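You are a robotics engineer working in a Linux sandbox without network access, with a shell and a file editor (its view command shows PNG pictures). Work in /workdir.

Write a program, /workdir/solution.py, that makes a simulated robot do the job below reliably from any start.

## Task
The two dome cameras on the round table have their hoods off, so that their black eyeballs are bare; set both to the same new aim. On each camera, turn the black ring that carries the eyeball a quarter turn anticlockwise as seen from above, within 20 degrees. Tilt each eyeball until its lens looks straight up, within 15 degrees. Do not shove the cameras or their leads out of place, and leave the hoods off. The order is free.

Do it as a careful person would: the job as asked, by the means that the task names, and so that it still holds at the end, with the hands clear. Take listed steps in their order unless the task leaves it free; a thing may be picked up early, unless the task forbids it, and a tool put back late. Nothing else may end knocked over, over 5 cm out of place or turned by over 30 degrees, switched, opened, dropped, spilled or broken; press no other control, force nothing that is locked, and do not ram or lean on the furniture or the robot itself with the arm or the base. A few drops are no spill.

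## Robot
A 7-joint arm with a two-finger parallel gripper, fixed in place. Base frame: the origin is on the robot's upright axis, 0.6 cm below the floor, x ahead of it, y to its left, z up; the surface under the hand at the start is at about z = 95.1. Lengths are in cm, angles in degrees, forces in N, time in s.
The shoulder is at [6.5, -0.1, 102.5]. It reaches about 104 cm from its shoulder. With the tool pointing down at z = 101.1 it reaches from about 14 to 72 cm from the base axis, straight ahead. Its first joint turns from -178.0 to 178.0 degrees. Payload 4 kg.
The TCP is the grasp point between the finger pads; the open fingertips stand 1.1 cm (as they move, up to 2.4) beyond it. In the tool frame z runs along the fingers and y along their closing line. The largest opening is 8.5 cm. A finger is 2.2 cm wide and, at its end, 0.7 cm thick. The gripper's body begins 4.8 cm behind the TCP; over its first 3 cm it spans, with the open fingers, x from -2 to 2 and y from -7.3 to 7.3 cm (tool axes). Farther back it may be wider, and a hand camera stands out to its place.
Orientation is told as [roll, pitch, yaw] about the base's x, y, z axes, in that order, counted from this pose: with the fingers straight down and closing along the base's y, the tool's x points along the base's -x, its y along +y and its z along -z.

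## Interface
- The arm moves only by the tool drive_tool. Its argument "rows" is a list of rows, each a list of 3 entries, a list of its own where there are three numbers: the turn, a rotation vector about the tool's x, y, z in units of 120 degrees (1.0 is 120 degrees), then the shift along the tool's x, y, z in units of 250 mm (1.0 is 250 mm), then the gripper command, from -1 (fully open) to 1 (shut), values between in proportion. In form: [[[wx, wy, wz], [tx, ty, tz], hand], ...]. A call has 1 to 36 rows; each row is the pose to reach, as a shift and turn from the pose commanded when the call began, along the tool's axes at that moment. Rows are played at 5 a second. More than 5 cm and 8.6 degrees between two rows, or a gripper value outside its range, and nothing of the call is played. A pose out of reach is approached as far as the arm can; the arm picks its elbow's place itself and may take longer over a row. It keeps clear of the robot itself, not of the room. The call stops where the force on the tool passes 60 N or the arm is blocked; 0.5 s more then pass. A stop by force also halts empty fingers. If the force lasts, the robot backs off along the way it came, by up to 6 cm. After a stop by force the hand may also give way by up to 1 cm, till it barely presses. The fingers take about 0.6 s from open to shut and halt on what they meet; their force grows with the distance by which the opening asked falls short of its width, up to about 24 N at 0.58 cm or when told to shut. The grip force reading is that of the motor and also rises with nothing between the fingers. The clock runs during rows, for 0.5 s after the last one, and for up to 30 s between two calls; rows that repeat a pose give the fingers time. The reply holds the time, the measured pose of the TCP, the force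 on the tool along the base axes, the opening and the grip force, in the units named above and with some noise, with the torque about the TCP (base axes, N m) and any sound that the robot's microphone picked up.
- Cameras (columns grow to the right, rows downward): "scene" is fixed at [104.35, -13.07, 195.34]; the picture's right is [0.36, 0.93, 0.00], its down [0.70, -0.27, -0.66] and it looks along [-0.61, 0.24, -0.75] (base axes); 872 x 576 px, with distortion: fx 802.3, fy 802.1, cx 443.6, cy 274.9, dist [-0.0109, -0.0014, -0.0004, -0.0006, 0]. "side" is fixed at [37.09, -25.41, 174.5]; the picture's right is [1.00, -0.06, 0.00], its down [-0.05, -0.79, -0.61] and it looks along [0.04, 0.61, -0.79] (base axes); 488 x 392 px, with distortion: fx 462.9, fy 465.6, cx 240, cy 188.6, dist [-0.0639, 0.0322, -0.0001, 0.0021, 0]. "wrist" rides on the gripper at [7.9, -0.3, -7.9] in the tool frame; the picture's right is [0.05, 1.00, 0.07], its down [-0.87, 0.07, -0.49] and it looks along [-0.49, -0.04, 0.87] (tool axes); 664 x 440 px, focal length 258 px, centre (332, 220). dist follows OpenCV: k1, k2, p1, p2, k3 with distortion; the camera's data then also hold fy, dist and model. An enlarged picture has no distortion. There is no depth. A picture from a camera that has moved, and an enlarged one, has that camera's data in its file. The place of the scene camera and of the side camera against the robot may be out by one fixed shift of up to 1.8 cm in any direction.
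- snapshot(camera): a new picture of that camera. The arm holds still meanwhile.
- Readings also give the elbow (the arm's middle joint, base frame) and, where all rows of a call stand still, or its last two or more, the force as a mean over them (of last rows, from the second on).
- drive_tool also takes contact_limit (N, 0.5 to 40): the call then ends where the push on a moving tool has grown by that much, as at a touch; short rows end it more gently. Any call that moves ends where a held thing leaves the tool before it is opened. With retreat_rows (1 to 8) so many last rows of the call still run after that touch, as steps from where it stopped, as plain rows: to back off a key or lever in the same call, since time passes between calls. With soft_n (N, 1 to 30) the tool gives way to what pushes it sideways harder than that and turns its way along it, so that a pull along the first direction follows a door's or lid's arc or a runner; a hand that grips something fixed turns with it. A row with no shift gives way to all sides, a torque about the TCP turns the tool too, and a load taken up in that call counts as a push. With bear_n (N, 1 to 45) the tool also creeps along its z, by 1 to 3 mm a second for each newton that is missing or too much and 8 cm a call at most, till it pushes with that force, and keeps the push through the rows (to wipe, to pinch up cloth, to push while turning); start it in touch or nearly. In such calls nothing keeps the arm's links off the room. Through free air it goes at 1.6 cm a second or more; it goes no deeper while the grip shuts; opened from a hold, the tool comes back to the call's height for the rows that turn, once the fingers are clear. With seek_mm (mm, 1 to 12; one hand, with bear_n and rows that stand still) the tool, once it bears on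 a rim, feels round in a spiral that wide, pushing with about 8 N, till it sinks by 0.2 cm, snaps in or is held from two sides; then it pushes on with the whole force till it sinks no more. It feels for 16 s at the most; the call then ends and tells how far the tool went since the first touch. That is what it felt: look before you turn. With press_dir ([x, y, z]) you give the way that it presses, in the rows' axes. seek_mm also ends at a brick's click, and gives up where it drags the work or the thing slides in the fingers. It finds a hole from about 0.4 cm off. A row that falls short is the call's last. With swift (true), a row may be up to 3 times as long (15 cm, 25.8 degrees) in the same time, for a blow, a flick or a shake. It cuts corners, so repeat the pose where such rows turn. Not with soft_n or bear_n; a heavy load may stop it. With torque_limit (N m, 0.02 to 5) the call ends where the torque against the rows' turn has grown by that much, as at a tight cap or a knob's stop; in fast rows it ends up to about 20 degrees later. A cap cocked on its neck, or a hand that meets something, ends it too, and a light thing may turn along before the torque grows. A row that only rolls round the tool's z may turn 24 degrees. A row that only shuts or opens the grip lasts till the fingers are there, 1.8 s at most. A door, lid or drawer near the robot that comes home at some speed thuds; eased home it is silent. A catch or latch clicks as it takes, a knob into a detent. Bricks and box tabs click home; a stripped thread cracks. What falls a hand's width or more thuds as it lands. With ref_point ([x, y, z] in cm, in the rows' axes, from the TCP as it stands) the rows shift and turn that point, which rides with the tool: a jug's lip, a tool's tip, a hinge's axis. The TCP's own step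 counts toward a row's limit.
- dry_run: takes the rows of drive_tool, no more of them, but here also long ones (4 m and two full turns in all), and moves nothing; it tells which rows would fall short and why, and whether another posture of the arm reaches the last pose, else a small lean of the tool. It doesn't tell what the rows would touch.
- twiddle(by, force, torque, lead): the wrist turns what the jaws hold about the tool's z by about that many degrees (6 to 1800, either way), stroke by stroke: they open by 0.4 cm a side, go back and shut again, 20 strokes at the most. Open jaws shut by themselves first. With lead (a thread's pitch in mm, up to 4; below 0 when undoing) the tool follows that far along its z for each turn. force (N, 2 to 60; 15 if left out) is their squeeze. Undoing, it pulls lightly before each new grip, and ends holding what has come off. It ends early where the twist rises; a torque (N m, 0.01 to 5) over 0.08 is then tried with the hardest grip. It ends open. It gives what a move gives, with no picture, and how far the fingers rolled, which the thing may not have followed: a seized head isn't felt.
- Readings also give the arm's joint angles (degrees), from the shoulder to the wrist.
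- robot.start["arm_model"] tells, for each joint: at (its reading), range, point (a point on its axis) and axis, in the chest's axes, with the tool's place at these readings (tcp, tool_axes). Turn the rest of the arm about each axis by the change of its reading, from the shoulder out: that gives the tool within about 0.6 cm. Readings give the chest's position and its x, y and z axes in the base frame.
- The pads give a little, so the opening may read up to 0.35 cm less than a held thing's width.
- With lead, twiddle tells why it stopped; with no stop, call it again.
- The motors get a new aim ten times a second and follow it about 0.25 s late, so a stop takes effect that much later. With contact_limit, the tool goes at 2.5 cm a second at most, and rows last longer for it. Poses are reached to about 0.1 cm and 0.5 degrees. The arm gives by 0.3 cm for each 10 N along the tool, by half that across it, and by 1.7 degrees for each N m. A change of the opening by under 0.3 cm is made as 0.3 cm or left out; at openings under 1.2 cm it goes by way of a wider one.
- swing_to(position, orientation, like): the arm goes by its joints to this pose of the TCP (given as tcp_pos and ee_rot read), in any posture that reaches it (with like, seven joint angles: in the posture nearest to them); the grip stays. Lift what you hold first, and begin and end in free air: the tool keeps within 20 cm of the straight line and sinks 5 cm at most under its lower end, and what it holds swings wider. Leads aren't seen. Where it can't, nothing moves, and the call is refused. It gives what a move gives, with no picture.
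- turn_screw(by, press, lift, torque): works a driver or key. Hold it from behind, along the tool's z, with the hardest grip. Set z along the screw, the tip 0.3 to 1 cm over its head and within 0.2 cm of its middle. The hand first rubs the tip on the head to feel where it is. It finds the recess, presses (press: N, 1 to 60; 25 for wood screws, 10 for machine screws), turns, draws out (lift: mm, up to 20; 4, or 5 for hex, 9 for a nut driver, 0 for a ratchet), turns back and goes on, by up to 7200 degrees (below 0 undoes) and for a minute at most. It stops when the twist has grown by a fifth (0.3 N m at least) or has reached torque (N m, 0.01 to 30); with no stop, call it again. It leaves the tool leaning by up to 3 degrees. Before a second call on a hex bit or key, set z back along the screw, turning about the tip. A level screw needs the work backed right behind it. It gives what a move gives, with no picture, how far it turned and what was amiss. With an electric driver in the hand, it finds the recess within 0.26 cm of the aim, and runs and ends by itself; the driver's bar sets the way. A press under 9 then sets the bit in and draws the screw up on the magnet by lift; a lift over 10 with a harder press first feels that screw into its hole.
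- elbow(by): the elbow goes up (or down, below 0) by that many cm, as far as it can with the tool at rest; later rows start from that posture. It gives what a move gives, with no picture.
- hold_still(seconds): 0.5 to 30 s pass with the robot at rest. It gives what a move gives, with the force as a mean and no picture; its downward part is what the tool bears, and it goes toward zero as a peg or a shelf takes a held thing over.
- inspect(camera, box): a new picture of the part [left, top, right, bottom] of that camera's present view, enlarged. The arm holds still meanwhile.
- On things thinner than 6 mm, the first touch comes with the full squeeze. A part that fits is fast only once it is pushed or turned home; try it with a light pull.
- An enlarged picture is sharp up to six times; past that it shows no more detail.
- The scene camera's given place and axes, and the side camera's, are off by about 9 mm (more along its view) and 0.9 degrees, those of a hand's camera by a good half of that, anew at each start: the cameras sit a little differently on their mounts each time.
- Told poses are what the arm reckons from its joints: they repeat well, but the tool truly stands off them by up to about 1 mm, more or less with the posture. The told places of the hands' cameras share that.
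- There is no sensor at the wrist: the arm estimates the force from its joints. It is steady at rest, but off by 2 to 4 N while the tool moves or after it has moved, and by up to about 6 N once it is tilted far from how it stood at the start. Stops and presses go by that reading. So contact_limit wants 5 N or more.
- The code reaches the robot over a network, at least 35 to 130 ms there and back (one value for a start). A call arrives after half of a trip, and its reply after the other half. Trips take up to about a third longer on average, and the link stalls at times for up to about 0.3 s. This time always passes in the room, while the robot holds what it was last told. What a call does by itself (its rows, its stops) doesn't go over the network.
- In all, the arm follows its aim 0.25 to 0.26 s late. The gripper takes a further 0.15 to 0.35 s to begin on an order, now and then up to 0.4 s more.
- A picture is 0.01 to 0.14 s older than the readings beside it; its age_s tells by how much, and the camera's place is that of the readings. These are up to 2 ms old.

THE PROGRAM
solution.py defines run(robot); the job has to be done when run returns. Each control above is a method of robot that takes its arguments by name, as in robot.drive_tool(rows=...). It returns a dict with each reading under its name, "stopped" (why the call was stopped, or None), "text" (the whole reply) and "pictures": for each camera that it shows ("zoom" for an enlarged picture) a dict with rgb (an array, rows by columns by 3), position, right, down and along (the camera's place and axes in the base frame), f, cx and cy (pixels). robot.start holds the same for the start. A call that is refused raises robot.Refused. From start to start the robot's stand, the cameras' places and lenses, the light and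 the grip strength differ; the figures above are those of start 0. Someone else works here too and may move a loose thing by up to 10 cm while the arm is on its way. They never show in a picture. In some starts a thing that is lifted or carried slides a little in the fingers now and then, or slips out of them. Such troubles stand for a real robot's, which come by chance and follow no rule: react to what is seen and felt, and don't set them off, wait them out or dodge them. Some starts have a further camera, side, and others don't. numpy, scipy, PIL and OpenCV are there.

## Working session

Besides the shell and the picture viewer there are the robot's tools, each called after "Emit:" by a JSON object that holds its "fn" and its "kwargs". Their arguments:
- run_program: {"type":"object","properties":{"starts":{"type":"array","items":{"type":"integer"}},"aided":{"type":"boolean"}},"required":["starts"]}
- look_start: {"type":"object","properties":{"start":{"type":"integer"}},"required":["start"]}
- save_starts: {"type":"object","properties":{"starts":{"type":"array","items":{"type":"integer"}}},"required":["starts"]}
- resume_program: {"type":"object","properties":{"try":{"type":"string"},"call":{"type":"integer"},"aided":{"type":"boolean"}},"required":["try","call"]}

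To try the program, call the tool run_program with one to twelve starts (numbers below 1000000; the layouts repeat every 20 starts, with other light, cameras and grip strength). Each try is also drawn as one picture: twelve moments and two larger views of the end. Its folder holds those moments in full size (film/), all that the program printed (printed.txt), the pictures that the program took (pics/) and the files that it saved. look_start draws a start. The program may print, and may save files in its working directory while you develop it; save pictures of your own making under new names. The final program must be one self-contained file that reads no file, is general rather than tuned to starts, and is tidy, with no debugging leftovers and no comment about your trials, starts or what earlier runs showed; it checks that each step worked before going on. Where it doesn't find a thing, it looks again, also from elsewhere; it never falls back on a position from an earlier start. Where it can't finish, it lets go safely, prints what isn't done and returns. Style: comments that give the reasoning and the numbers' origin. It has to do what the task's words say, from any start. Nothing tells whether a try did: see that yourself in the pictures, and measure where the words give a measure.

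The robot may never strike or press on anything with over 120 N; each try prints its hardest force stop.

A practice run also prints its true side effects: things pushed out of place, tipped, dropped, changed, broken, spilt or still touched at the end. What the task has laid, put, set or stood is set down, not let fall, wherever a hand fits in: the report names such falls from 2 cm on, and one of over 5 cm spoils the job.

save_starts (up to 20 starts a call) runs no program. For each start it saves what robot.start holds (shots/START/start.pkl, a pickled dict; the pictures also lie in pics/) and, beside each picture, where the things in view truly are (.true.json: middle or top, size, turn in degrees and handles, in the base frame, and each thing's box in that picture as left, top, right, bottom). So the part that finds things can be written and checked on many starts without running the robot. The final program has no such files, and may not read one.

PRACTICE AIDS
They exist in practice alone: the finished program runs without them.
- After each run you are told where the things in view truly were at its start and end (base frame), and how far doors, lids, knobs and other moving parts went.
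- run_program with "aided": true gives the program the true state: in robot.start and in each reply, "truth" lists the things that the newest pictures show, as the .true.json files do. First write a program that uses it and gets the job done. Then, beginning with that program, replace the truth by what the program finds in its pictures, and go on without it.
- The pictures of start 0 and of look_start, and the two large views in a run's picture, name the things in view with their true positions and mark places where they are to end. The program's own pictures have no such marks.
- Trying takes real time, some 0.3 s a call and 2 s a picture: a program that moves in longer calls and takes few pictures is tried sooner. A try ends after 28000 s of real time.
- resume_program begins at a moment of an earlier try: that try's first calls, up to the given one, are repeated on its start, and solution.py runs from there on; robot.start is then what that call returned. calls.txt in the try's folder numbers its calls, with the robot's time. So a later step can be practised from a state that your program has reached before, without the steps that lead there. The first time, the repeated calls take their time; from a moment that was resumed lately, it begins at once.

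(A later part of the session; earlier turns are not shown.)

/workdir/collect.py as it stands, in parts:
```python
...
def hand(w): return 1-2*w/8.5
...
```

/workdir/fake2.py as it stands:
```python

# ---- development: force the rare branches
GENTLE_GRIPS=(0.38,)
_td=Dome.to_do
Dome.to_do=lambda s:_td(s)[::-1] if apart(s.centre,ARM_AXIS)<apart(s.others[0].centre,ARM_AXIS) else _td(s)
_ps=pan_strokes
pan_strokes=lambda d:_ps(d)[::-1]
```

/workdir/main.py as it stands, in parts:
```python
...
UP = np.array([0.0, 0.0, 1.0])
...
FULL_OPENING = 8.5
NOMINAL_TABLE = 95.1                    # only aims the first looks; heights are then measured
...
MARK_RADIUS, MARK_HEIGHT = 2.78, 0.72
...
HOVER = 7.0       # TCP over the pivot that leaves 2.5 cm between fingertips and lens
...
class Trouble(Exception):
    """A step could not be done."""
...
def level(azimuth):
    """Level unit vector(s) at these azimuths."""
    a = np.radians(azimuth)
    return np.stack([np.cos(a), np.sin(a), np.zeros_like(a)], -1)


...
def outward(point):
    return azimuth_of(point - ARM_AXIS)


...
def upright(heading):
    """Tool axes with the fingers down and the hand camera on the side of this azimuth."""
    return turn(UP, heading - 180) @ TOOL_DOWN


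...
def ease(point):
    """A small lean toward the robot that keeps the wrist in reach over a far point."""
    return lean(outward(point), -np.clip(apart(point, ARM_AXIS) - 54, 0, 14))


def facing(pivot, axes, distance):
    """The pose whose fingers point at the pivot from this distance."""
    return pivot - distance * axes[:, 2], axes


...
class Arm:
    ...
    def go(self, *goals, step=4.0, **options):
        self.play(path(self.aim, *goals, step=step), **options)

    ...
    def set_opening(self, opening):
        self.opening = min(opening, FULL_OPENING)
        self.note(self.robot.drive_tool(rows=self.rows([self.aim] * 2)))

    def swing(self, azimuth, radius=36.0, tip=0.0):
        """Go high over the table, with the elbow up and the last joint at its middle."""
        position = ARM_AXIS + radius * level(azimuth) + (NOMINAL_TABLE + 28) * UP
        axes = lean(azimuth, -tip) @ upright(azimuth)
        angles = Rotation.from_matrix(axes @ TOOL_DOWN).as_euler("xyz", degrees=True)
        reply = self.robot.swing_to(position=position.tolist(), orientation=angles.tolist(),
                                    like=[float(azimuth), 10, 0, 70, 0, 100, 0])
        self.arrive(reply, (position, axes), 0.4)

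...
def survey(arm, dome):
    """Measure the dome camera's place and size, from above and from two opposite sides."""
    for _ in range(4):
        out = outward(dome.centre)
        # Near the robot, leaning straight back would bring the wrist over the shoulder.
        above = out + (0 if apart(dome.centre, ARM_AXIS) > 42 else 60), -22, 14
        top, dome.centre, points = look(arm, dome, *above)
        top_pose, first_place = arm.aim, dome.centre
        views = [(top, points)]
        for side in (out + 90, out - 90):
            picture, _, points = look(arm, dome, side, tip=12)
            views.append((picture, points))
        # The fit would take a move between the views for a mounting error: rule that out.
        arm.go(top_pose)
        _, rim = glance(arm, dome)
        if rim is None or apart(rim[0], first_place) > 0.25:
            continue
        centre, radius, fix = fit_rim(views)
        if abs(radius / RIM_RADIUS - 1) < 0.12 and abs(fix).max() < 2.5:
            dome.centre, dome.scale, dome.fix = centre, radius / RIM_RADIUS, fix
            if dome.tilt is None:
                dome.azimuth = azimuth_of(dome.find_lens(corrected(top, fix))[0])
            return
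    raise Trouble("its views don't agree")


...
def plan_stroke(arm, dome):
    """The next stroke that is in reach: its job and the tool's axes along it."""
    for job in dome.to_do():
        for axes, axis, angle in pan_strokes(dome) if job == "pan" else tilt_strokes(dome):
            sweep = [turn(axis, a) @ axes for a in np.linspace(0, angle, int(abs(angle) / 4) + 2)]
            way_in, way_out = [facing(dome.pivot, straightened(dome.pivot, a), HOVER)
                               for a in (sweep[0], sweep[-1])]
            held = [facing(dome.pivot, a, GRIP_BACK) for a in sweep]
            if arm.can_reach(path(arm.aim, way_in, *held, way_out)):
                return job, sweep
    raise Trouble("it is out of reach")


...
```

Emit:
{"fn": "run_program", "kwargs": {"starts": [217], "aided": true}}

```text
start 217: the program ran to its end; ended at 17 s after 7 calls; force stops 0; side effects: none; picture: runs/018_start217/film.png
truly, at the start (base frame, cm): second dome camera eyeball middle [41.3, 9.7, 98.5], turned to 40.0 degrees (shut 0.0, open 75.0); second dome camera pan ring middle [41.3, 9.7, 95.5], turned to 0.0 degrees (shut -175.0, open 175.0); first dome camera eyeball middle [60.1, 0.7, 98.5], turned to 40.0 degrees (shut 0.0, open 75.0); first dome camera pan ring middle [60.1, 0.7, 95.5], turned to 0.0 degrees (shut -175.0, open 175.0); second dome camera lens barrel middle [41.5, 11.4, 100.6], turned to 114.5 degrees (shut -175.0, open 175.0); second dome camera middle [41.3, 9.7, 94.4], turned 173.0 degrees; second dome camera reset button middle [43.4, 13.2, 95.0], slid to -0.0 (shut 0.0, open 0.1); second camera lead middle [31.3, 8.5, 93.9]; second camera lead splitter middle [34.9, -0.3, 94.1], turned 68.0 degrees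; second camera network tail middle [42.8, -0.8, 94.2]; second camera power tail middle [40.6, -2.3, 94.0]; second camera power socket middle [46.4, -2.1, 94.0], turned 103.0 degrees; second camera network socket middle [50.8, 0.8, 94.7], turned 93.0 degrees; first dome camera lens barrel middle [60.3, 2.4, 100.6], turned to 134.8 degrees (shut -175.0, open 175.0); star key middle [38.5, 24.9, 93.8], turned -101.0 degrees; first dome camera middle [60.1, 0.7, 94.4], turned 173.0 degrees
truly, at the end (base frame, cm): second dome camera eyeball middle [41.3, 9.7, 98.5], turned to 40.0 degrees (shut 0.0, open 75.0); second dome camera pan ring middle [41.3, 9.7, 95.5], turned to 0.0 degrees (shut -175.0, open 175.0); first dome camera eyeball middle [60.1, 0.7, 98.5], turned to 40.0 degrees (shut 0.0, open 75.0); first dome camera pan ring middle [60.1, 0.7, 95.5], turned to 0.0 degrees (shut -175.0, open 175.0); second dome camera lens barrel middle [41.5, 11.4, 100.6], turned to 114.5 degrees (shut -175.0, open 175.0); second dome camera reset button middle [43.4, 13.2, 95.0], slid to -0.0 (shut 0.0, open 0.1); second dome camera middle [41.3, 9.7, 94.4], turned 173.0 degrees; second camera lead middle [31.3, 8.5, 93.9]; second camera network tail middle [42.8, -0.8, 94.2]; second camera lead splitter middle [34.9, -0.3, 94.1], turned 68.0 degrees; second camera power tail middle [40.6, -2.3, 94.0]; second camera network socket middle [50.8, 0.8, 94.7], turned 93.0 degrees; second camera power socket middle [46.4, -2.1, 94.0], turned 103.0 degrees; star key middle [38.5, 24.9, 93.8], turned -101.0 degrees; first dome camera lens barrel middle [60.3, 2.4, 100.6], turned to 134.8 degrees (shut -175.0, open 175.0); drill template middle [50.4, 25.3, 93.6], its own corners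 [[56.3, 32.1, 93.6], [43.2, 30.7, 93.6], [44.5, 18.6, 93.6], [57.6, 20.0, 93.6]], 100% lying open
truly, parts that move: second dome camera eyeball turns from 0 (shut) to 75 (open) degrees: 40 at the start, 40 to 40 on the way, 40 at the end; second dome camera pan ring turns from -175 (shut) to 175 (open) degrees: 0 at the start, 0 to 0 on the way, 0 at the end; first dome camera eyeball turns from 0 (shut) to 75 (open) degrees: 40 at the start, 40 to 40 on the way, 40 at the end; first dome camera pan ring turns from -175 (shut) to 175 (open) degrees: 0 at the start, 0 to 0 on the way, 0 at the end; second dome camera lens barrel turns from -175 (shut) to 175 (open) degrees: 114.5 at the start, 114.5 to 114.5 on the way, 114.5 at the end; second dome camera reset button slides from 0 (shut) to 1 (open) mm: -0 at the start, -0 to -0 on the way, -0 at the end; first dome camera lens barrel turns from -175 (shut) to 175 (open) degrees: 134.8 at the start, 134.8 to 134.8 on the way, 134.8 at the end
[-8, -15, -23, -38, -46, -53, -61, -69, -76, -91, -99, -107, -114, -122, -130, -145, -152, -160, -168, -175, 177, 161, 161, 160, 159, 159, 160, 161, 161, 161, 161, 161, 161, 161, 161, 161]
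would fall short: row 21, 22, 23, 24, 25, 26, 27, 28, 29, 30, 31, 32, 33, 34, 35, 36 (row 21: joint 6, 7 at its end (1 is at the shoulder); short by 0.1 cm and 64.0 degrees; another posture of the arm reaches the last pose)
[-7, -15, -22, -29, -37, -44, -59, -66, -73, -80, -88, -95, -102, -110, -117, -124, -132, -139, -153, -161, -168, -167, -166, -165, -166, -167, -167, -168, -168, -168, -168, -167, -167, -168, -168, -168]
every row is in reach
[-8, -15, -23, -30, -38, -46, -53, -61, -68, -68, -68, -68, -68, -68, -68, -68, -68, -68, -68, -68, -68, -68, -68, -68, -68]
every row is in reach
```

```bash
cd /workdir && python - <<'EOF'
s=open('main.py').read()
def rep(a,b):
    global s
    assert s.count(a)==1,(s.count(a),a)
    s=s.replace(a,b)
rep('''    """The next stroke that is in reach: its job and the tool's axes along it."""
''','''    """The next stroke that is in reach: its job and the tool's axes along it."""
    # Rows can't express a roll of over half a turn, so ask from the middle of the wrist's range.
    arm.go(facing(dome.pivot, ease(dome.pivot) @ upright(outward(dome.pivot)), HOVER))
''')
rep('''    """Measure the dome camera's place and size, from above and from two opposite sides."""
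''','''    """Measure the dome camera's place and size, from above and from two opposite sides."""
    dome.fix = np.zeros(6)  # the fit needs the pictures as they are told
''')
open('main.py','w').write(s)
EOF
sed -n 1,52p main.py; echo ...; sed -n '/^# -* looking/,$p' main.py; awk 'length>100' main.py; python -m pyflakes main.py 2>&1 | head
cat > fake3.py <<'EOF'

_ms=make_stroke; _k=[0]
def make_stroke(arm,dome,job,sweep):
    _k[0]+=1
    _ms(arm,dome,job,sweep)
    if _k[0]==3: raise Trouble('DEV forced')
EOF
cat main.py tail.py fake2.py fake3.py > solution.py
```

```text
"""Re-aim two open dome cameras: ring a quarter turn anticlockwise, lens straight up.

A dome camera is a round base with a thin white rim and three screw bosses. On it sits the
black pan ring, with a white index mark and two flat cheeks; the eyeball hinges between the
cheeks, tilts toward the mark, and has twelve LEDs round its lens.

The fingers take the eyeball by its front and back, between the cheeks, once to tilt it and once
to turn its ring, so the lens barrel and the parts on the board stay untouched. The hand camera
measures the angles before and after each stroke. Lengths are in cm and angles in degrees, in
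the base frame; a pose is the TCP's position and a matrix whose columns are the tool's axes.
"""
import cv2
import numpy as np
from scipy.ndimage import map_coordinates, maximum_filter
from scipy.optimize import least_squares, linear_sum_assignment
from scipy.spatial.transform import Rotation

# The robot, from its description.
UP = np.array([0.0, 0.0, 1.0])
TOOL_DOWN = np.diag([-1.0, 1.0, -1.0])  # the tool's axes at orientation [0, 0, 0]
ARM_AXIS = np.array([6.0, 0.0, 0.0])    # the first joint's upright axis passes here
FULL_OPENING = 8.5
NOMINAL_TABLE = 95.1                    # only aims the first looks; heights are then measured

# The dome camera's proportions, measured in close-ups; its actual scale is fitted.
RIM_HEIGHT = 1.4                        # over the table; the heights below are over the rim
RIM_RADIUS = 5.0
BOSS_CIRCLE = 4.72
MARK_RADIUS, MARK_HEIGHT = 2.78, 0.72
PIVOT_HEIGHT = 3.55
BALL_WIDTH = 5.6
LENS_DISTANCE = 3.03                    # from the pivot to the LEDs' plane
LED_CIRCLE = 1.03

# The job. A stroke is repeated well inside the task's limits of 20 and 15 degrees.
PAN_GOAL, PAN_SLACK = 90.0, 7.0
TILT_GOAL, TILT_SLACK = 2.0, 8.0        # straight up is the hinge's stop: end just short of it
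MAX_STROKES = 7                         # two are needed; the others are for second attempts
HOVER = 7.0       # TCP over the pivot that leaves 2.5 cm between fingertips and lens
GRIP_BACK = 1.1   # TCP behind the pivot: the closing fingertips then pass it by about 0.9 cm
MAX_LEAN = 27.0   # a leaning finger then still clears the ring and the plugs on the board
# The base stands loose and would turn along with the ring, so the hand holds it down.
# The arm gives 0.3 cm for 10 N: aiming this much too low presses with up to 27 N and 7 N.
PRESS = {"pan": 0.8, "tilt": 0.2}
PRESSED_SLACK = 1.3                # how far from its aim the hand may then stand
GENTLE_GRIPS = (0.22, 0.3, 0.38)   # openings short of the width: some 20 N, and a little more


class Trouble(Exception):
    """A step could not be done."""


...
# ---------------------------------------------------------------- looking

def sightings(arm):
    """Rough centres of the dome cameras in view, first from here and then from elsewhere."""
    names = [name for name in ("wrist", "side", "scene") if name in arm.robot.start["pictures"]]
    lookouts = [(azimuth, radius, tip) for radius, tip in ((36, 15), (50, 25))
                for azimuth in (0, 45, -45)]
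    for lookout in [None] + lookouts:
        if lookout:
            try:
                rise(arm)
                arm.swing(*lookout)
            except arm.robot.Refused:
                continue
        for name in names:
            for place in dark_discs(arm.robot.snapshot(camera=name)["pictures"][name]):
                rim = find_rim(arm.zoom(name, place, 8), place)  # a hood has no such rim
                if rim:
                    yield rim[0]


def locate(arm):
    """Rough centres of the two dome cameras, or of as many as can be found."""
    centres = []
    for centre in sightings(arm):
        if all(apart(centre, other) > 2 * RIM_RADIUS for other in centres):
            centres.append(centre)
        if len(centres) == 2:
            break
    return centres


def find_domes(arm):
    """The dome cameras, the nearer one first."""
    domes = [Dome(centre) for centre in locate(arm)]
    for dome in domes:
        dome.others = [other for other in domes if other is not dome]
    return sorted(domes, key=lambda dome: apart(dome.centre, ARM_AXIS))


def find_again(arm, dome):
    """Search for a dome camera that has been moved. The two look alike: assume the least move."""
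    centres = np.reshape(locate(arm), (-1, 3))
    moves = [apart(centres, each.centre) ** 2 for each in [dome] + dome.others]
    pairs = dict(zip(*linear_sum_assignment(moves)))
    if 0 not in pairs:
        raise Trouble("lost sight of it")
    dome.centre = np.r_[centres[pairs[0], :2], dome.centre[2]]


def view_pose(arm, dome, side, tip, height):
    """A pose that shows the dome camera from this azimuth, 29 + tip degrees off the vertical.

    The hand camera is mounted 29 degrees (a slope of 0.55) to the fingers. Its view is wide
    enough to make up for headings that the last joint doesn't reach.
    """
    out = outward(dome.pivot)
    axes = upright(out + np.clip(wrap(side - out), -130, 130))
    eye = (height - arm.eye[2]) * (UP + 0.55 * level(side))
    tipped = ease(dome.pivot) @ lean(side, tip)
    return dome.pivot + tipped @ (eye - axes @ arm.eye), tipped @ axes


def glance(arm, dome):
    """A close-up from where the hand is, and the rim in it (None if it doesn't show)."""
    picture = arm.zoom("wrist", dome.centre + UP, 7.5)
    picture = picture and corrected(picture, dome.fix)
    return picture, find_rim(picture, dome.centre)


def look(arm, dome, side, tip=0.0, height=9.0):
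    """Take a close-up from this side, following the dome camera if it has been moved."""
    for _ in range(4):
        arm.go(view_pose(arm, dome, side, tip, height))
        picture, rim = glance(arm, dome)
        if rim is None:
            find_again(arm, dome)
        elif apart(rim[0], dome.centre) > 3:  # more than the unknown height and mount explain
            dome.centre = rim[0]
        else:
            return picture, rim[0], rim[1]
    raise Trouble("no clear view of it")


def survey(arm, dome):
    """Measure the dome camera's place and size, from above and from two opposite sides."""
    dome.fix = np.zeros(6)  # the fit needs the pictures as they are told
    for _ in range(4):
        out = outward(dome.centre)
        # Near the robot, leaning straight back would bring the wrist over the shoulder.
        above = out + (0 if apart(dome.centre, ARM_AXIS) > 42 else 60), -22, 14
        top, dome.centre, points = look(arm, dome, *above)
        top_pose, first_place = arm.aim, dome.centre
        views = [(top, points)]
        for side in (out + 90, out - 90):
            picture, _, points = look(arm, dome, side, tip=12)
            views.append((picture, points))
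        # The fit would take a move between the views for a mounting error: rule that out.
        arm.go(top_pose)
        _, rim = glance(arm, dome)
        if rim is None or apart(rim[0], first_place) > 0.25:
            continue
        centre, radius, fix = fit_rim(views)
        if abs(radius / RIM_RADIUS - 1) < 0.12 and abs(fix).max() < 2.5:
            dome.centre, dome.scale, dome.fix = centre, radius / RIM_RADIUS, fix
            if dome.tilt is None:
                dome.azimuth = azimuth_of(dome.find_lens(corrected(top, fix))[0])
            return
    raise Trouble("its views don't agree")


def read_angles(arm, dome):
    """Measure place, pan and tilt from the mark's side; try other sides in case of glare."""
    for aside, tip in ((30, -8), (-30, -8), (0, 0), (0, 10), (50, 0), (-50, 0),
                       (110, 0), (-110, 0), (180, 0)):
        picture, dome.centre, _ = look(arm, dome, dome.azimuth + aside, tip)
        boss, boss_contrast = dome.find_bosses(picture)
        mark, mark_contrast = dome.find_mark(picture)
        lens, lens_contrast = dome.find_lens(picture)
        # The limits lie between what the parts give and what the clutter round them gives.
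        # The hinge keeps the lens in line with the mark, which checks the one by the other.
        if (boss_contrast > 0.6 and mark_contrast > 0.4 and lens_contrast > 0.2
                and abs(lens @ level(mark + 90)) < 0.12):
            if dome.ring_zero is None:
                dome.ring_zero = mark - boss
            # The bosses repeat every 120 degrees: take the reading nearest to what is expected.
            dome.turned += wrap(mark - boss - dome.ring_zero - dome.turned, 120)
            dome.azimuth = mark
            dome.tilt = np.degrees(np.arctan2(lens @ level(mark), lens[2]))
            dome.checked = True
            return
    raise Trouble("its ring and lens can't be made out")


# ---------------------------------------------------------------- turning

def pan_strokes(dome):
    """Ways to turn the ring, as (tool axes at the grip, axis, angle).

    The hand leans half as far as the lens does, which keeps the pads off the lens barrel.
    At the edge of the arm's reach it also leans toward the robot.
    """
    angle = PAN_GOAL - dome.turned
    middle = outward(dome.pivot) - angle / 2
    axes = upright(middle + wrap(dome.azimuth + 90 - middle, 180))
    return [(lean(middle, -inward) @ lean(dome.azimuth, dome.tilt / 2) @ axes, UP, angle)
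            for inward in (0, 15) if dome.tilt / 2 + inward <= MAX_LEAN]


def tilt_strokes(dome):
    """Ways to raise the lens, in the same form.

    The hand leans with the lens by half of the stroke and ends as far the other way. The
    ways with other leans are for the edge of the arm's reach.
    """
    angle = min(dome.tilt - TILT_GOAL, 2 * MAX_LEAN)
    out = outward(dome.pivot)
    axes = upright(out + wrap(dome.azimuth + 90 - out, 180))
    return [(lean(dome.azimuth, angle / 2 + more) @ lean(dome.azimuth + 90, aside) @ axes,
             level(dome.azimuth + 90), -angle)
            for aside in (0, 15, -15) for more in (0, 6, -6) if angle / 2 + abs(more) <= MAX_LEAN]


def straightened(pivot, axes):
    return ease(pivot) @ upright(lean_and_heading(axes)[1])


def plan_stroke(arm, dome):
    """The next stroke that is in reach: its job and the tool's axes along it."""
    # Rows can't express a roll of over half a turn, so ask from the middle of the wrist's range.
    arm.go(facing(dome.pivot, ease(dome.pivot) @ upright(outward(dome.pivot)), HOVER))
    for job in dome.to_do():
        for axes, axis, angle in pan_strokes(dome) if job == "pan" else tilt_strokes(dome):
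            sweep = [turn(axis, a) @ axes for a in np.linspace(0, angle, int(abs(angle) / 4) + 2)]
            way_in, way_out = [facing(dome.pivot, straightened(dome.pivot, a), HOVER)
                               for a in (sweep[0], sweep[-1])]
            held = [facing(dome.pivot, a, GRIP_BACK) for a in sweep]
            if arm.can_reach(path(arm.aim, way_in, *held, way_out)):
                return job, sweep
    raise Trouble("it is out of reach")


def withdraw(arm, pivot):
    """Open, and lift the fingers off the dome camera with the pivot midway between them."""
    arm.set_opening(FULL_OPENING)
    if arm.width < FULL_OPENING - 0.5:
        raise Trouble("the fingers didn't open")
    arm.aim = arm.pose  # a free hand stands at its aim, whatever a stop has made of that
    axes = straightened(pivot, arm.pose[1])
    distance = max(np.linalg.norm(arm.pose[0] - pivot), GRIP_BACK)
    arm.go(facing(pivot, axes, distance), facing(pivot, axes, HOVER), step=1.5, slack=1.0)
    arm.aim = arm.pose


def grip(arm, dome):
    """Close on the eyeball, and check by the width that it is the eyeball that is held."""
    width = dome.scale * BALL_WIDTH
    arm.set_opening(width + 0.7)
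    arm.set_opening(width - 0.9)  # 0.6 cm short gives the full squeeze
    if abs(arm.width - width) > 0.5:
        raise Trouble("the grip is %.1f cm wide, not %.1f" % (arm.width, width))


def lighten_grip(arm, pose, pressed):
    """Bear down with the gentlest grip that doesn't slide: a hard one drags the base round."""
    width = arm.width
    for short in GENTLE_GRIPS:
        arm.set_opening(width + 0.5)
        arm.go(pose)
        arm.set_opening(width - short)
        height = arm.pose[0][2]
        arm.play([pressed] * 6, slack=PRESSED_SLACK)
        if height - arm.pose[0][2] < 0.15:  # pads that hold don't let the hand sink
            return


def make_stroke(arm, dome, job, sweep):
    """Grip, hold down, turn about the pivot and let go. The next look tells what came of it."""
    pivot = dome.pivot
    entry = straightened(pivot, sweep[0])
    held = [facing(pivot, axes, GRIP_BACK) for axes in sweep]
    pressed = [(position - PRESS[job] * UP, axes) for position, axes in held]
    arm.go(facing(pivot, entry, HOVER))
    _, rim = glance(arm, dome)
    if rim is None or apart(rim[0], dome.centre) > 0.4:
        print("The dome camera is not where it was measured; looking again.")
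        return
    dome.checked = False
    try:
        arm.go(facing(pivot, entry, GRIP_BACK), held[0], step=1.0, contact_limit=10)
        grip(arm, dome)
        if job == "pan":
            lighten_grip(arm, held[0], pressed[0])
            # The mark follows the hand. On its base the ring goes some of that way, likely all.
            dome.azimuth += PAN_GOAL - dome.turned
            dome.turned += 0.6 * (PAN_GOAL - dome.turned)
        # The repeated rows let the arm, which follows late, press before and after it turns.
        arm.play(pressed[:1] * 2 + pressed + pressed[-1:] * 2 + held[-1:], slack=PRESSED_SLACK)
    except Trouble as trouble:
        print("The %s stroke was given up: %s." % (job, trouble))
    withdraw(arm, pivot)


def reaim(arm, dome):
    survey(arm, dome)
    read_angles(arm, dome)
    for _ in range(MAX_STROKES):
        if not dome.to_do():
            return
        make_stroke(arm, dome, *plan_stroke(arm, dome))
        read_angles(arm, dome)


def rise(arm):
    """Open the hand, lift it clear of the things on the table, then draw it up and back."""
    if arm.width < FULL_OPENING - 0.5:
        arm.set_opening(FULL_OPENING)
    position, axes = arm.aim = arm.pose
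    if position[2] < NOMINAL_TABLE + 20:
        axes = straightened(position, axes)
        clear = np.r_[position[:2], max(position[2], NOMINAL_TABLE + 13)]  # the things are 8 cm tall
        back = max(apart(position, ARM_AXIS) - 45, 0) * level(outward(position))
        arm.go((clear, axes), (np.r_[position[:2], NOMINAL_TABLE + 25] - back, axes),
               step=2.0, slack=1.0)
        arm.aim = arm.pose


def run(robot):
    arm = Arm(robot)
    domes = []
    try:
        domes = find_domes(arm)
        for dome in domes * 2:  # one that is left unfinished gets a second visit
            if dome.checked and not dome.to_do():
                continue
            try:
                arm.swing(outward(dome.centre))
                reaim(arm, dome)
            except (Trouble, robot.Refused) as trouble:
                print("Leaving a dome camera: %s." % trouble)
            rise(arm)
    except (Trouble, robot.Refused) as trouble:
        print("The arm can't go on: %s." % trouble)

    if len(domes) < 2:
        print("NOT DONE: only %d of the two dome cameras found." % len(domes))
    for dome in domes:
        name = "dome camera at (%.0f, %.0f)" % tuple(dome.centre[:2])
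        if dome.to_do():
            print("NOT DONE: %s of the %s." % (" and ".join(dome.to_do()), name))
        elif not dome.checked:
            print("NOT CHECKED: the aim of the %s." % name)
        else:
            print("Done: %s, ring turned by %.0f degrees, lens %.0f degrees from straight up."
                  % (name, dome.turned, abs(dome.tilt)))
        """The azimuth of the ring's index mark, a radial line 2.7 degrees wide, and its contrast."""
        points = self.centre + self.scale * (MARK_HEIGHT * UP + level(angles) * radii[:, None, None])
        clear = np.r_[position[:2], max(position[2], NOMINAL_TABLE + 13)]  # the things are 8 cm tall
python3.13: No module named pyflakes
```

Emit:
{"fn": "run_program", "kwargs": {"starts": [217]}}

```text
start 217: the program ran to its end; ended at 199 s after 101 calls; force stops 0; side effects: none; picture: runs/019_start217/film.png
truly, at the start (base frame, cm): second dome camera eyeball middle [41.3, 9.7, 98.5], turned to 40.0 degrees (shut 0.0, open 75.0); second dome camera pan ring middle [41.3, 9.7, 95.5], turned to 0.0 degrees (shut -175.0, open 175.0); first dome camera eyeball middle [60.1, 0.7, 98.5], turned to 40.0 degrees (shut 0.0, open 75.0); first dome camera pan ring middle [60.1, 0.7, 95.5], turned to 0.0 degrees (shut -175.0, open 175.0); second dome camera lens barrel middle [41.5, 11.4, 100.6], turned to 114.5 degrees (shut -175.0, open 175.0); second dome camera middle [41.3, 9.7, 94.4], turned 173.0 degrees; second dome camera reset button middle [43.4, 13.2, 95.0], slid to -0.0 (shut 0.0, open 0.1); second camera lead middle [31.3, 8.5, 93.9]; second camera lead splitter middle [34.9, -0.3, 94.1], turned 68.0 degrees; second camera network tail middle [42.8, -0.8, 94.2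]; second camera power tail middle [40.6, -2.3, 94.0]; second camera power socket middle [46.4, -2.1, 94.0], turned 103.0 degrees; second camera network socket middle [50.8, 0.8, 94.7], turned 93.0 degrees; first dome camera lens barrel middle [60.3, 2.4, 100.6], turned to 134.8 degrees (shut -175.0, open 175.0); star key middle [38.5, 24.9, 93.8], turned -101.0 degrees; first dome camera middle [60.1, 0.7, 94.4], turned 173.0 degrees
truly, at the end (base frame, cm): second dome camera eyeball middle [41.1, 9.9, 98.5], turned to 1.2 degrees (shut 0.0, open 75.0); second dome camera pan ring middle [41.1, 9.9, 95.5], turned to 89.9 degrees (shut -175.0, open 175.0); first dome camera eyeball middle [60.2, 0.7, 98.5], turned to 3.1 degrees (shut 0.0, open 75.0); first dome camera pan ring middle [60.2, 0.7, 95.5], turned to 89.6 degrees (shut -175.0, open 175.0); first dome camera lens barrel middle [60.1, 0.7, 101.2], turned to 134.8 degrees (shut -175.0, open 175.0); second dome camera lens barrel middle [41.0, 9.9, 101.2], turned to 114.5 degrees (shut -175.0, open 175.0); second camera network socket middle [50.8, 0.8, 94.7], turned 93.0 degrees; second camera power socket middle [46.4, -2.1, 94.0], turned 103.0 degrees; second camera network tail middle [42.8, -0.8, 94.2]; first dome camera middle [60.2, 0.7, 94.4], turned 174.0 degrees; second dome camera reset button middle [43.2, 13.4, 95.0], slid to -0.0 (shut 0.0, open 0.1); second camera power tail middle [40.6, -2.3, 94.0]; first dome camera reset button middle [64.3, 0.6, 95.0], slid to -0.0 (shut 0.0, open 0.1); second dome camera middle [41.1, 9.9, 94.4], turned 174.0 degrees; second camera lead splitter middle [34.9, -0.3, 94.1], turned 68.0 degrees; second camera lead middle [31.2, 8.5, 93.9]
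truly, parts that move: second dome camera eyeball turns from 0 (shut) to 75 (open) degrees: 40 at the start, 1.2 to 40 on the way, 1.2 at the end; second dome camera pan ring turns from -175 (shut) to 175 (open) degrees: 0 at the start, -0.2 to 90.8 on the way, 89.9 at the end; first dome camera eyeball turns from 0 (shut) to 75 (open) degrees: 40 at the start, 2.5 to 40.1 on the way, 3.1 at the end; first dome camera pan ring turns from -175 (shut) to 175 (open) degrees: 0 at the start, -0.3 to 89.6 on the way, 89.6 at the end; second dome camera lens barrel turns from -175 (shut) to 175 (open) degrees: 114.5 at the start, 114.5 to 114.5 on the way, 114.5 at the end; second dome camera reset button slides from 0 (shut) to 1 (open) mm: -0 at the start, -0 to -0 on the way, -0 at the end; first dome camera lens barrel turns from -175 (shut) to 175 (open) degrees: 134.8 at the start, 134.8 to 134.8 on the way, 134.8 at the end; first dome camera reset button slides from 0 (shut) to 1 (open) mm: -0 at the start, -0 to -0 on the way, -0 at the end
Leaving a dome camera: DEV forced.
Done: dome camera at (41, 10), ring turned by 90 degrees, lens 1 degrees from straight up.
Done: dome camera at (60, 1), ring turned by 90 degrees, lens 4 degrees from straight up.
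DEV base turn [-0.5, 1.0] shift [0.15, 0.25]
DEV base turn [0.5, 0.5] shift [0.07, 0.14]
```

```bash
cd /workdir && python - <<'EOF'
s=open('main.py').read()
def rep(a,b):
    global s
    assert s.count(a)==1,(s.count(a),a)
    s=s.replace(a,b)
rep('''HOVER = 7.0       # TCP over the pivot that leaves 2.5 cm between fingertips and lens
GRIP_BACK = 1.1   # TCP behind the pivot: the closing fingertips then pass it by about 0.9 cm
MAX_LEAN = 27.0   # a leaning finger then still clears the ring and the plugs on the board
# The base''','''
# The hand's place at the eyeball.
HOVER = 7.0       # TCP over the pivot that leaves 2.5 cm between fingertips and lens
GRIP_BACK = 1.1   # TCP behind the pivot: the closing fingertips then pass it by about 0.9 cm
MAX_LEAN = 27.0   # a leaning finger then still clears the ring and the plugs on the board

# The base''')
rep('''        """The azimuth of the ring's index mark, a radial line 2.7 degrees wide, and its contrast."""
        angles = np.arange(0.0, 360.0, 0.5)
        radii = MARK_RADIUS + np.linspace(-0.12, 0.12, 5)
        points = self.centre + self.scale * (MARK_HEIGHT * UP + level(angles) * radii[:, None, None])
''','''        """The azimuth of the ring's mark, a radial line 2.7 degrees wide, and its contrast."""
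        angles = np.arange(0.0, 360.0, 0.5)
        radii = MARK_RADIUS + np.linspace(-0.12, 0.12, 5)[:, None, None]
        points = self.centre + self.scale * (MARK_HEIGHT * UP + level(angles) * radii)
''')
rep('''        clear = np.r_[position[:2], max(position[2], NOMINAL_TABLE + 13)]  # the things are 8 cm tall
''','''        clear = np.r_[position[:2], max(position[2], NOMINAL_TABLE + 13)]  # they are 8 cm tall
''')
rep('''    def swing(self,''','''    def release(self):
        self.set_opening(FULL_OPENING)
        if self.width < FULL_OPENING - 0.5:
            raise Trouble("the fingers didn't open")
        self.aim = self.pose  # a free hand stands at its aim, whatever a stop has made of that

    def swing(self,''')
rep('''    arm.set_opening(FULL_OPENING)
    if arm.width < FULL_OPENING - 0.5:
        raise Trouble("the fingers didn't open")
    arm.aim = arm.pose  # a free hand stands at its aim, whatever a stop has made of that
''','''    arm.release()
''')
rep('''    if arm.width < FULL_OPENING - 0.5:
        arm.set_opening(FULL_OPENING)
    position''','''    if arm.width < FULL_OPENING - 0.5:
        arm.release()
    position''')
rep('''        # The limits lie between what the parts give and what the clutter round them gives.
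''','''        # Contrasts are logs: these ask for ratios of 1.8, 1.5 and 1.2, beyond grain and gloss.
''')
rep('''    """Bear down with the gentlest grip that doesn't slide: a hard one drags the base round."""
''','''    """Bear down with the gentlest grip that doesn't slide, so as not to drag the base round."""
''')
rep('''            # The mark follows the hand. On its base the ring goes some of that way, likely all.
''','''            # The mark follows the hand, but on its base the ring may go any part of that way.
            # Expecting 0.6 of it keeps every outcome within the 60 degrees that a look resolves.
''')
open('main.py','w').write(s)
EOF
awk 'length>100' main.py; cp main.py solution.py; python -c "import solution"; grep -nE "open\(|truth|DEV|imwrite|pickle" solution.py; md5sum solution.py; wc -l solution.py
```

```text
a85e5b84380122e9bf2e11277086ee73  solution.py
719 solution.py
```

Emit:
{"fn": "run_program", "kwargs": {"starts": [31040,31141,31242,31343,31444,31545,31646,31747,31848,31949]}}

```text
start 31040: the program ran to its end; ended at 184 s after 104 calls; force stops 0; side effects: none; picture: runs/020_start31040/film.png
truly, at the start (base frame, cm): second dome camera eyeball middle [41.2, 18.8, 100.1], turned to 40.0 degrees (shut 0.0, open 75.0); second dome camera pan ring middle [41.2, 18.8, 97.0], turned to 0.0 degrees (shut -175.0, open 175.0); first dome camera eyeball middle [60.4, 10.4, 100.1], turned to 40.0 degrees (shut 0.0, open 75.0); first dome camera pan ring middle [60.4, 10.4, 97.0], turned to 0.0 degrees (shut -175.0, open 175.0); second dome camera lens barrel middle [41.4, 20.5, 102.1], turned to -124.4 degrees (shut -175.0, open 175.0); second camera network socket middle [48.1, 13.8, 96.2], turned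 172.0 degrees; first dome camera lens barrel middle [60.5, 12.1, 102.1], turned to 9.0 degrees (shut -175.0, open 175.0); second dome camera middle [41.2, 18.8, 95.9], turned 175.0 degrees; second camera network tail middle [43.2, 8.7, 95.8]; second camera power socket middle [46.9, 7.2, 95.6], turned 106.0 degrees; second camera power tail middle [40.9, 6.7, 95.6]; second camera lead splitter middle [35.3, 8.6, 95.7], turned 70.0 degrees; second camera lead middle [31.3, 17.3, 95.5]; first dome camera middle [60.4, 10.4, 95.9], turned 175.0 degrees; drill template middle [49.9, 34.7, 95.2], its own corners [[55.6, 41.7, 95.2], [42.5, 39.8, 95.2], [44.2, 27.8, 95.2], [57.3, 29.6, 95.2]], 100% lying open; star key middle [39.4, 38.8, 95.3], turned -65.0 degrees
truly, at the end (base frame, cm): second dome camera eyeball middle [41.3, 18.8, 100.1], turned to 1.8 degrees (shut 0.0, open 75.0); second dome camera pan ring middle [41.3, 18.8, 97.0], turned to 91.2 degrees (shut -175.0, open 175.0); first dome camera eyeball middle [60.3, 10.5, 100.1], turned to 1.7 degrees (shut 0.0, open 75.0); first dome camera pan ring middle [60.3, 10.5, 97.0], turned to 89.6 degrees (shut -175.0, open 175.0); second dome camera lens barrel middle [41.2, 18.8, 102.8], turned to -124.4 degrees (shut -175.0, open 175.0); first dome camera lens barrel middle [60.2, 10.5, 102.8], turned to 9.0 degrees (shut -175.0, open 175.0); second camera network socket middle [48.1, 13.8, 96.2], turned 172.0 degrees; second camera power socket middle [46.9, 7.2, 95.6], turned 106.0 degrees; second camera network tail middle [43.2, 8.7, 95.8]; second dome camera middle [41.3, 18.8, 95.9], turned 175.0 degrees; second camera power tail middle [40.9, 6.7, 95.6]; first dome camera middle [60.3, 10.5, 95.9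], turned 175.0 degrees; second camera lead splitter middle [35.3, 8.6, 95.7], turned 70.0 degrees; second camera lead middle [31.3, 17.3, 95.5]; first camera network socket middle [67.1, 26.8, 96.2], turned -93.0 degrees; drill template middle [49.9, 34.7, 95.2], its own corners [[55.6, 41.7, 95.2], [42.5, 39.8, 95.2], [44.2, 27.8, 95.2], [57.3, 29.6, 95.2]], 100% lying open
truly, parts that move: second dome camera eyeball turns from 0 (shut) to 75 (open) degrees: 40 at the start, 1.8 to 40 on the way, 1.8 at the end; second dome camera pan ring turns from -175 (shut) to 175 (open) degrees: 0 at the start, 0 to 91.2 on the way, 91.2 at the end; first dome camera eyeball turns from 0 (shut) to 75 (open) degrees: 40 at the start, 1.7 to 40 on the way, 1.7 at the end; first dome camera pan ring turns from -175 (shut) to 175 (open) degrees: 0 at the start, 0 to 89.6 on the way, 89.6 at the end; second dome camera lens barrel turns from -175 (shut) to 175 (open) degrees: -124.4 at the start, -124.4 to -124.4 on the way, -124.4 at the end; first dome camera lens barrel turns from -175 (shut) to 175 (open) degrees: 9 at the start, 9 to 9 on the way, 9 at the end; second dome camera reset button slides from 0 (shut) to 1 (open) mm: -0 at the start, -0 to -0 on the way, -0 at the end; first dome camera reset button slides from 0 (shut) to 1 (open) mm: -0 at the start, -0 to -0 on the way, -0 at the end
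Done: dome camera at (41, 19), ring turned by 90 degrees, lens 1 degrees from straight up.
Done: dome camera at (60, 11), ring turned by 90 degrees, lens 1 degrees from straight up.

start 31141: the program ran to its end; ended at 178 s after 88 calls; force stops 0; side effects: none; picture: runs/020_start31141/film.png
truly, at the start (base frame, cm): second dome camera eyeball middle [40.8, 17.4, 99.9], turned to 40.0 degrees (shut 0.0, open 75.0); second dome camera pan ring middle [40.8, 17.4, 96.8], turned to -0.0 degrees (shut -175.0, open 175.0); first dome camera eyeball middle [59.8, 8.7, 99.9], turned to 40.0 degrees (shut 0.0, open 75.0); first dome camera pan ring middle [59.8, 8.7, 96.8], turned to 0.0 degrees (shut -175.0, open 175.0); second camera power tail middle [40.3, 5.2, 95.5]; second camera lead splitter middle [34.8, 7.1, 95.5], turned 68.0 degrees; second camera network tail middle [41.9, 7.3, 95.6]; second camera power socket middle [46.2, 5.7, 95.5], turned 105.0 degrees; second dome camera lens barrel middle [41.0, 19.1, 102.0], turned to 18.8 degrees (shut -175.0, open 175.0); second camera network socket middle [49.0, 10.1, 96.0], turned 101.0 degrees; first dome camera lens barrel middle [60.0, 10.4, 102.0], turned to -97.9 degrees (shut -175.0, open 175.0); second camera lead middle [30.9, 16.0, 95.3]; second dome camera middle [40.8, 17.4, 95.7], turned 174.0 degrees; first dome camera middle [59.8, 8.7, 95.7], turned 174.0 degrees; first dome camera reset button middle [63.9, 8.6, 96.4], slid to -0.0 (shut 0.0, open 0.1)
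truly, at the end (base frame, cm): second dome camera eyeball middle [40.8, 17.3, 99.9], turned to 2.3 degrees (shut 0.0, open 75.0); second dome camera pan ring middle [40.8, 17.3, 96.8], turned to 89.7 degrees (shut -175.0, open 175.0); first dome camera eyeball middle [59.8, 8.6, 99.9], turned to 3.2 degrees (shut 0.0, open 75.0); first dome camera pan ring middle [59.8, 8.6, 96.8], turned to 90.0 degrees (shut -175.0, open 175.0); first dome camera lens barrel middle [59.7, 8.7, 102.6], turned to -97.9 degrees (shut -175.0, open 175.0); second dome camera lens barrel middle [40.7, 17.3, 102.6], turned to 18.8 degrees (shut -175.0, open 175.0); second camera network socket middle [49.0, 10.1, 96.0], turned 101.0 degrees; second camera power socket middle [46.2, 5.7, 95.5], turned 105.0 degrees; second camera network tail middle [41.9, 7.3, 95.6]; first dome camera middle [59.8, 8.6, 95.7], turned 174.0 degrees; second camera power tail middle [40.3, 5.2, 95.5]; second dome camera middle [40.8, 17.3, 95.7], turned 174.0 degrees; first dome camera reset button middle [63.9, 8.6, 96.4], slid to -0.0 (shut 0.0, open 0.1); second camera lead splitter middle [34.8, 7.1, 95.5], turned 68.0 degrees; second camera lead middle [30.9, 15.9, 95.3]; first camera network socket middle [66.7, 25.0, 96.0], turned -94.0 degrees
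truly, parts that move: second dome camera eyeball turns from 0 (shut) to 75 (open) degrees: 40 at the start, 1.9 to 40 on the way, 2.3 at the end; second dome camera pan ring turns from -175 (shut) to 175 (open) degrees: -0 at the start, -0 to 89.7 on the way, 89.7 at the end; first dome camera eyeball turns from 0 (shut) to 75 (open) degrees: 40 at the start, 2.8 to 40.1 on the way, 3.2 at the end; first dome camera pan ring turns from -175 (shut) to 175 (open) degrees: 0 at the start, 0 to 90 on the way, 90 at the end; second dome camera lens barrel turns from -175 (shut) to 175 (open) degrees: 18.8 at the start, 18.8 to 18.8 on the way, 18.8 at the end; first dome camera lens barrel turns from -175 (shut) to 175 (open) degrees: -97.9 at the start, -97.9 to -97.9 on the way, -97.9 at the end; first dome camera reset button slides from 0 (shut) to 1 (open) mm: -0 at the start, -0 to -0 on the way, -0 at the end; second dome camera reset button slides from 0 (shut) to 1 (open) mm: -0 at the start, -0 to -0 on the way, -0 at the end
Done: dome camera at (41, 17), ring turned by 90 degrees, lens 3 degrees from straight up.
Done: dome camera at (60, 9), ring turned by 90 degrees, lens 3 degrees from straight up.

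start 31242: the program ran to its end; ended at 185 s after 98 calls; force stops 0; side effects: none; picture: runs/020_start31242/film.png
truly, at the start (base frame, cm): second dome camera eyeball middle [39.0, 16.6, 100.4], turned to 40.0 degrees (shut 0.0, open 75.0); second dome camera pan ring middle [39.0, 16.6, 97.4], turned to -0.0 degrees (shut -175.0, open 175.0); first dome camera eyeball middle [58.6, 9.3, 100.4], turned to 40.0 degrees (shut 0.0, open 75.0); first dome camera pan ring middle [58.6, 9.3, 97.4], turned to 0.0 degrees (shut -175.0, open 175.0); second dome camera lens barrel middle [39.0, 18.3, 102.5], turned to -128.4 degrees (shut -175.0, open 175.0); second dome camera middle [39.0, 16.6, 96.3], turned 178.0 degrees; second dome camera reset button middle [40.8, 20.3, 96.9], slid to -0.0 (shut 0.0, open 0.1); second camera lead middle [29.2, 14.5, 95.8]; second camera network tail middle [40.0, 6.8, 96.3]; second camera network socket middle [44.4, 11.5, 96.6], turned 126.0 degrees; second camera lead splitter middle [33.7, 6.0, 96.0], turned 72.0 degrees; second camera power tail middle [39.3, 4.4, 96.0]; second camera power socket middle [45.1, 5.3, 96.0], turned 109.0 degrees; first dome camera lens barrel middle [58.6, 11.0, 102.5], turned to -134.9 degrees (shut -175.0, open 175.0); drill template middle [46.7, 33.0, 95.5], its own corners [[52.0, 40.3, 95.5], [39.0, 37.7, 95.5], [41.4, 25.7, 95.5], [54.4, 28.3, 95.5]], 100% lying open; star key middle [36.0, 36.2, 95.7], turned -57.0 degrees
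truly, at the end (base frame, cm): second dome camera eyeball middle [39.1, 16.5, 100.4], turned to 4.4 degrees (shut 0.0, open 75.0); second dome camera pan ring middle [39.1, 16.5, 97.4], turned to 89.8 degrees (shut -175.0, open 175.0); first dome camera eyeball middle [58.5, 9.3, 100.4], turned to 4.4 degrees (shut 0.0, open 75.0); first dome camera pan ring middle [58.5, 9.3, 97.4], turned to 91.7 degrees (shut -175.0, open 175.0); first dome camera lens barrel middle [58.3, 9.3, 103.1], turned to -134.9 degrees (shut -175.0, open 175.0); second dome camera lens barrel middle [38.9, 16.5, 103.1], turned to -128.4 degrees (shut -175.0, open 175.0); second camera network socket middle [44.4, 11.5, 96.6], turned 126.0 degrees; second camera power socket middle [45.1, 5.3, 96.0], turned 109.0 degrees; first dome camera middle [58.5, 9.3, 96.3], turned 178.0 degrees; second camera network tail middle [40.0, 6.8, 96.3]; first dome camera reset button middle [62.6, 9.5, 96.9], slid to -0.0 (shut 0.0, open 0.1); second dome camera reset button middle [41.0, 20.2, 96.9], slid to -0.0 (shut 0.0, open 0.1); second dome camera middle [39.1, 16.5, 96.3], turned 178.0 degrees; second camera power tail middle [39.3, 4.4, 96.0]; second camera lead splitter middle [33.7, 6.0, 96.0], turned 72.0 degrees; first camera network socket middle [64.3, 26.1, 96.5], turned -90.0 degrees
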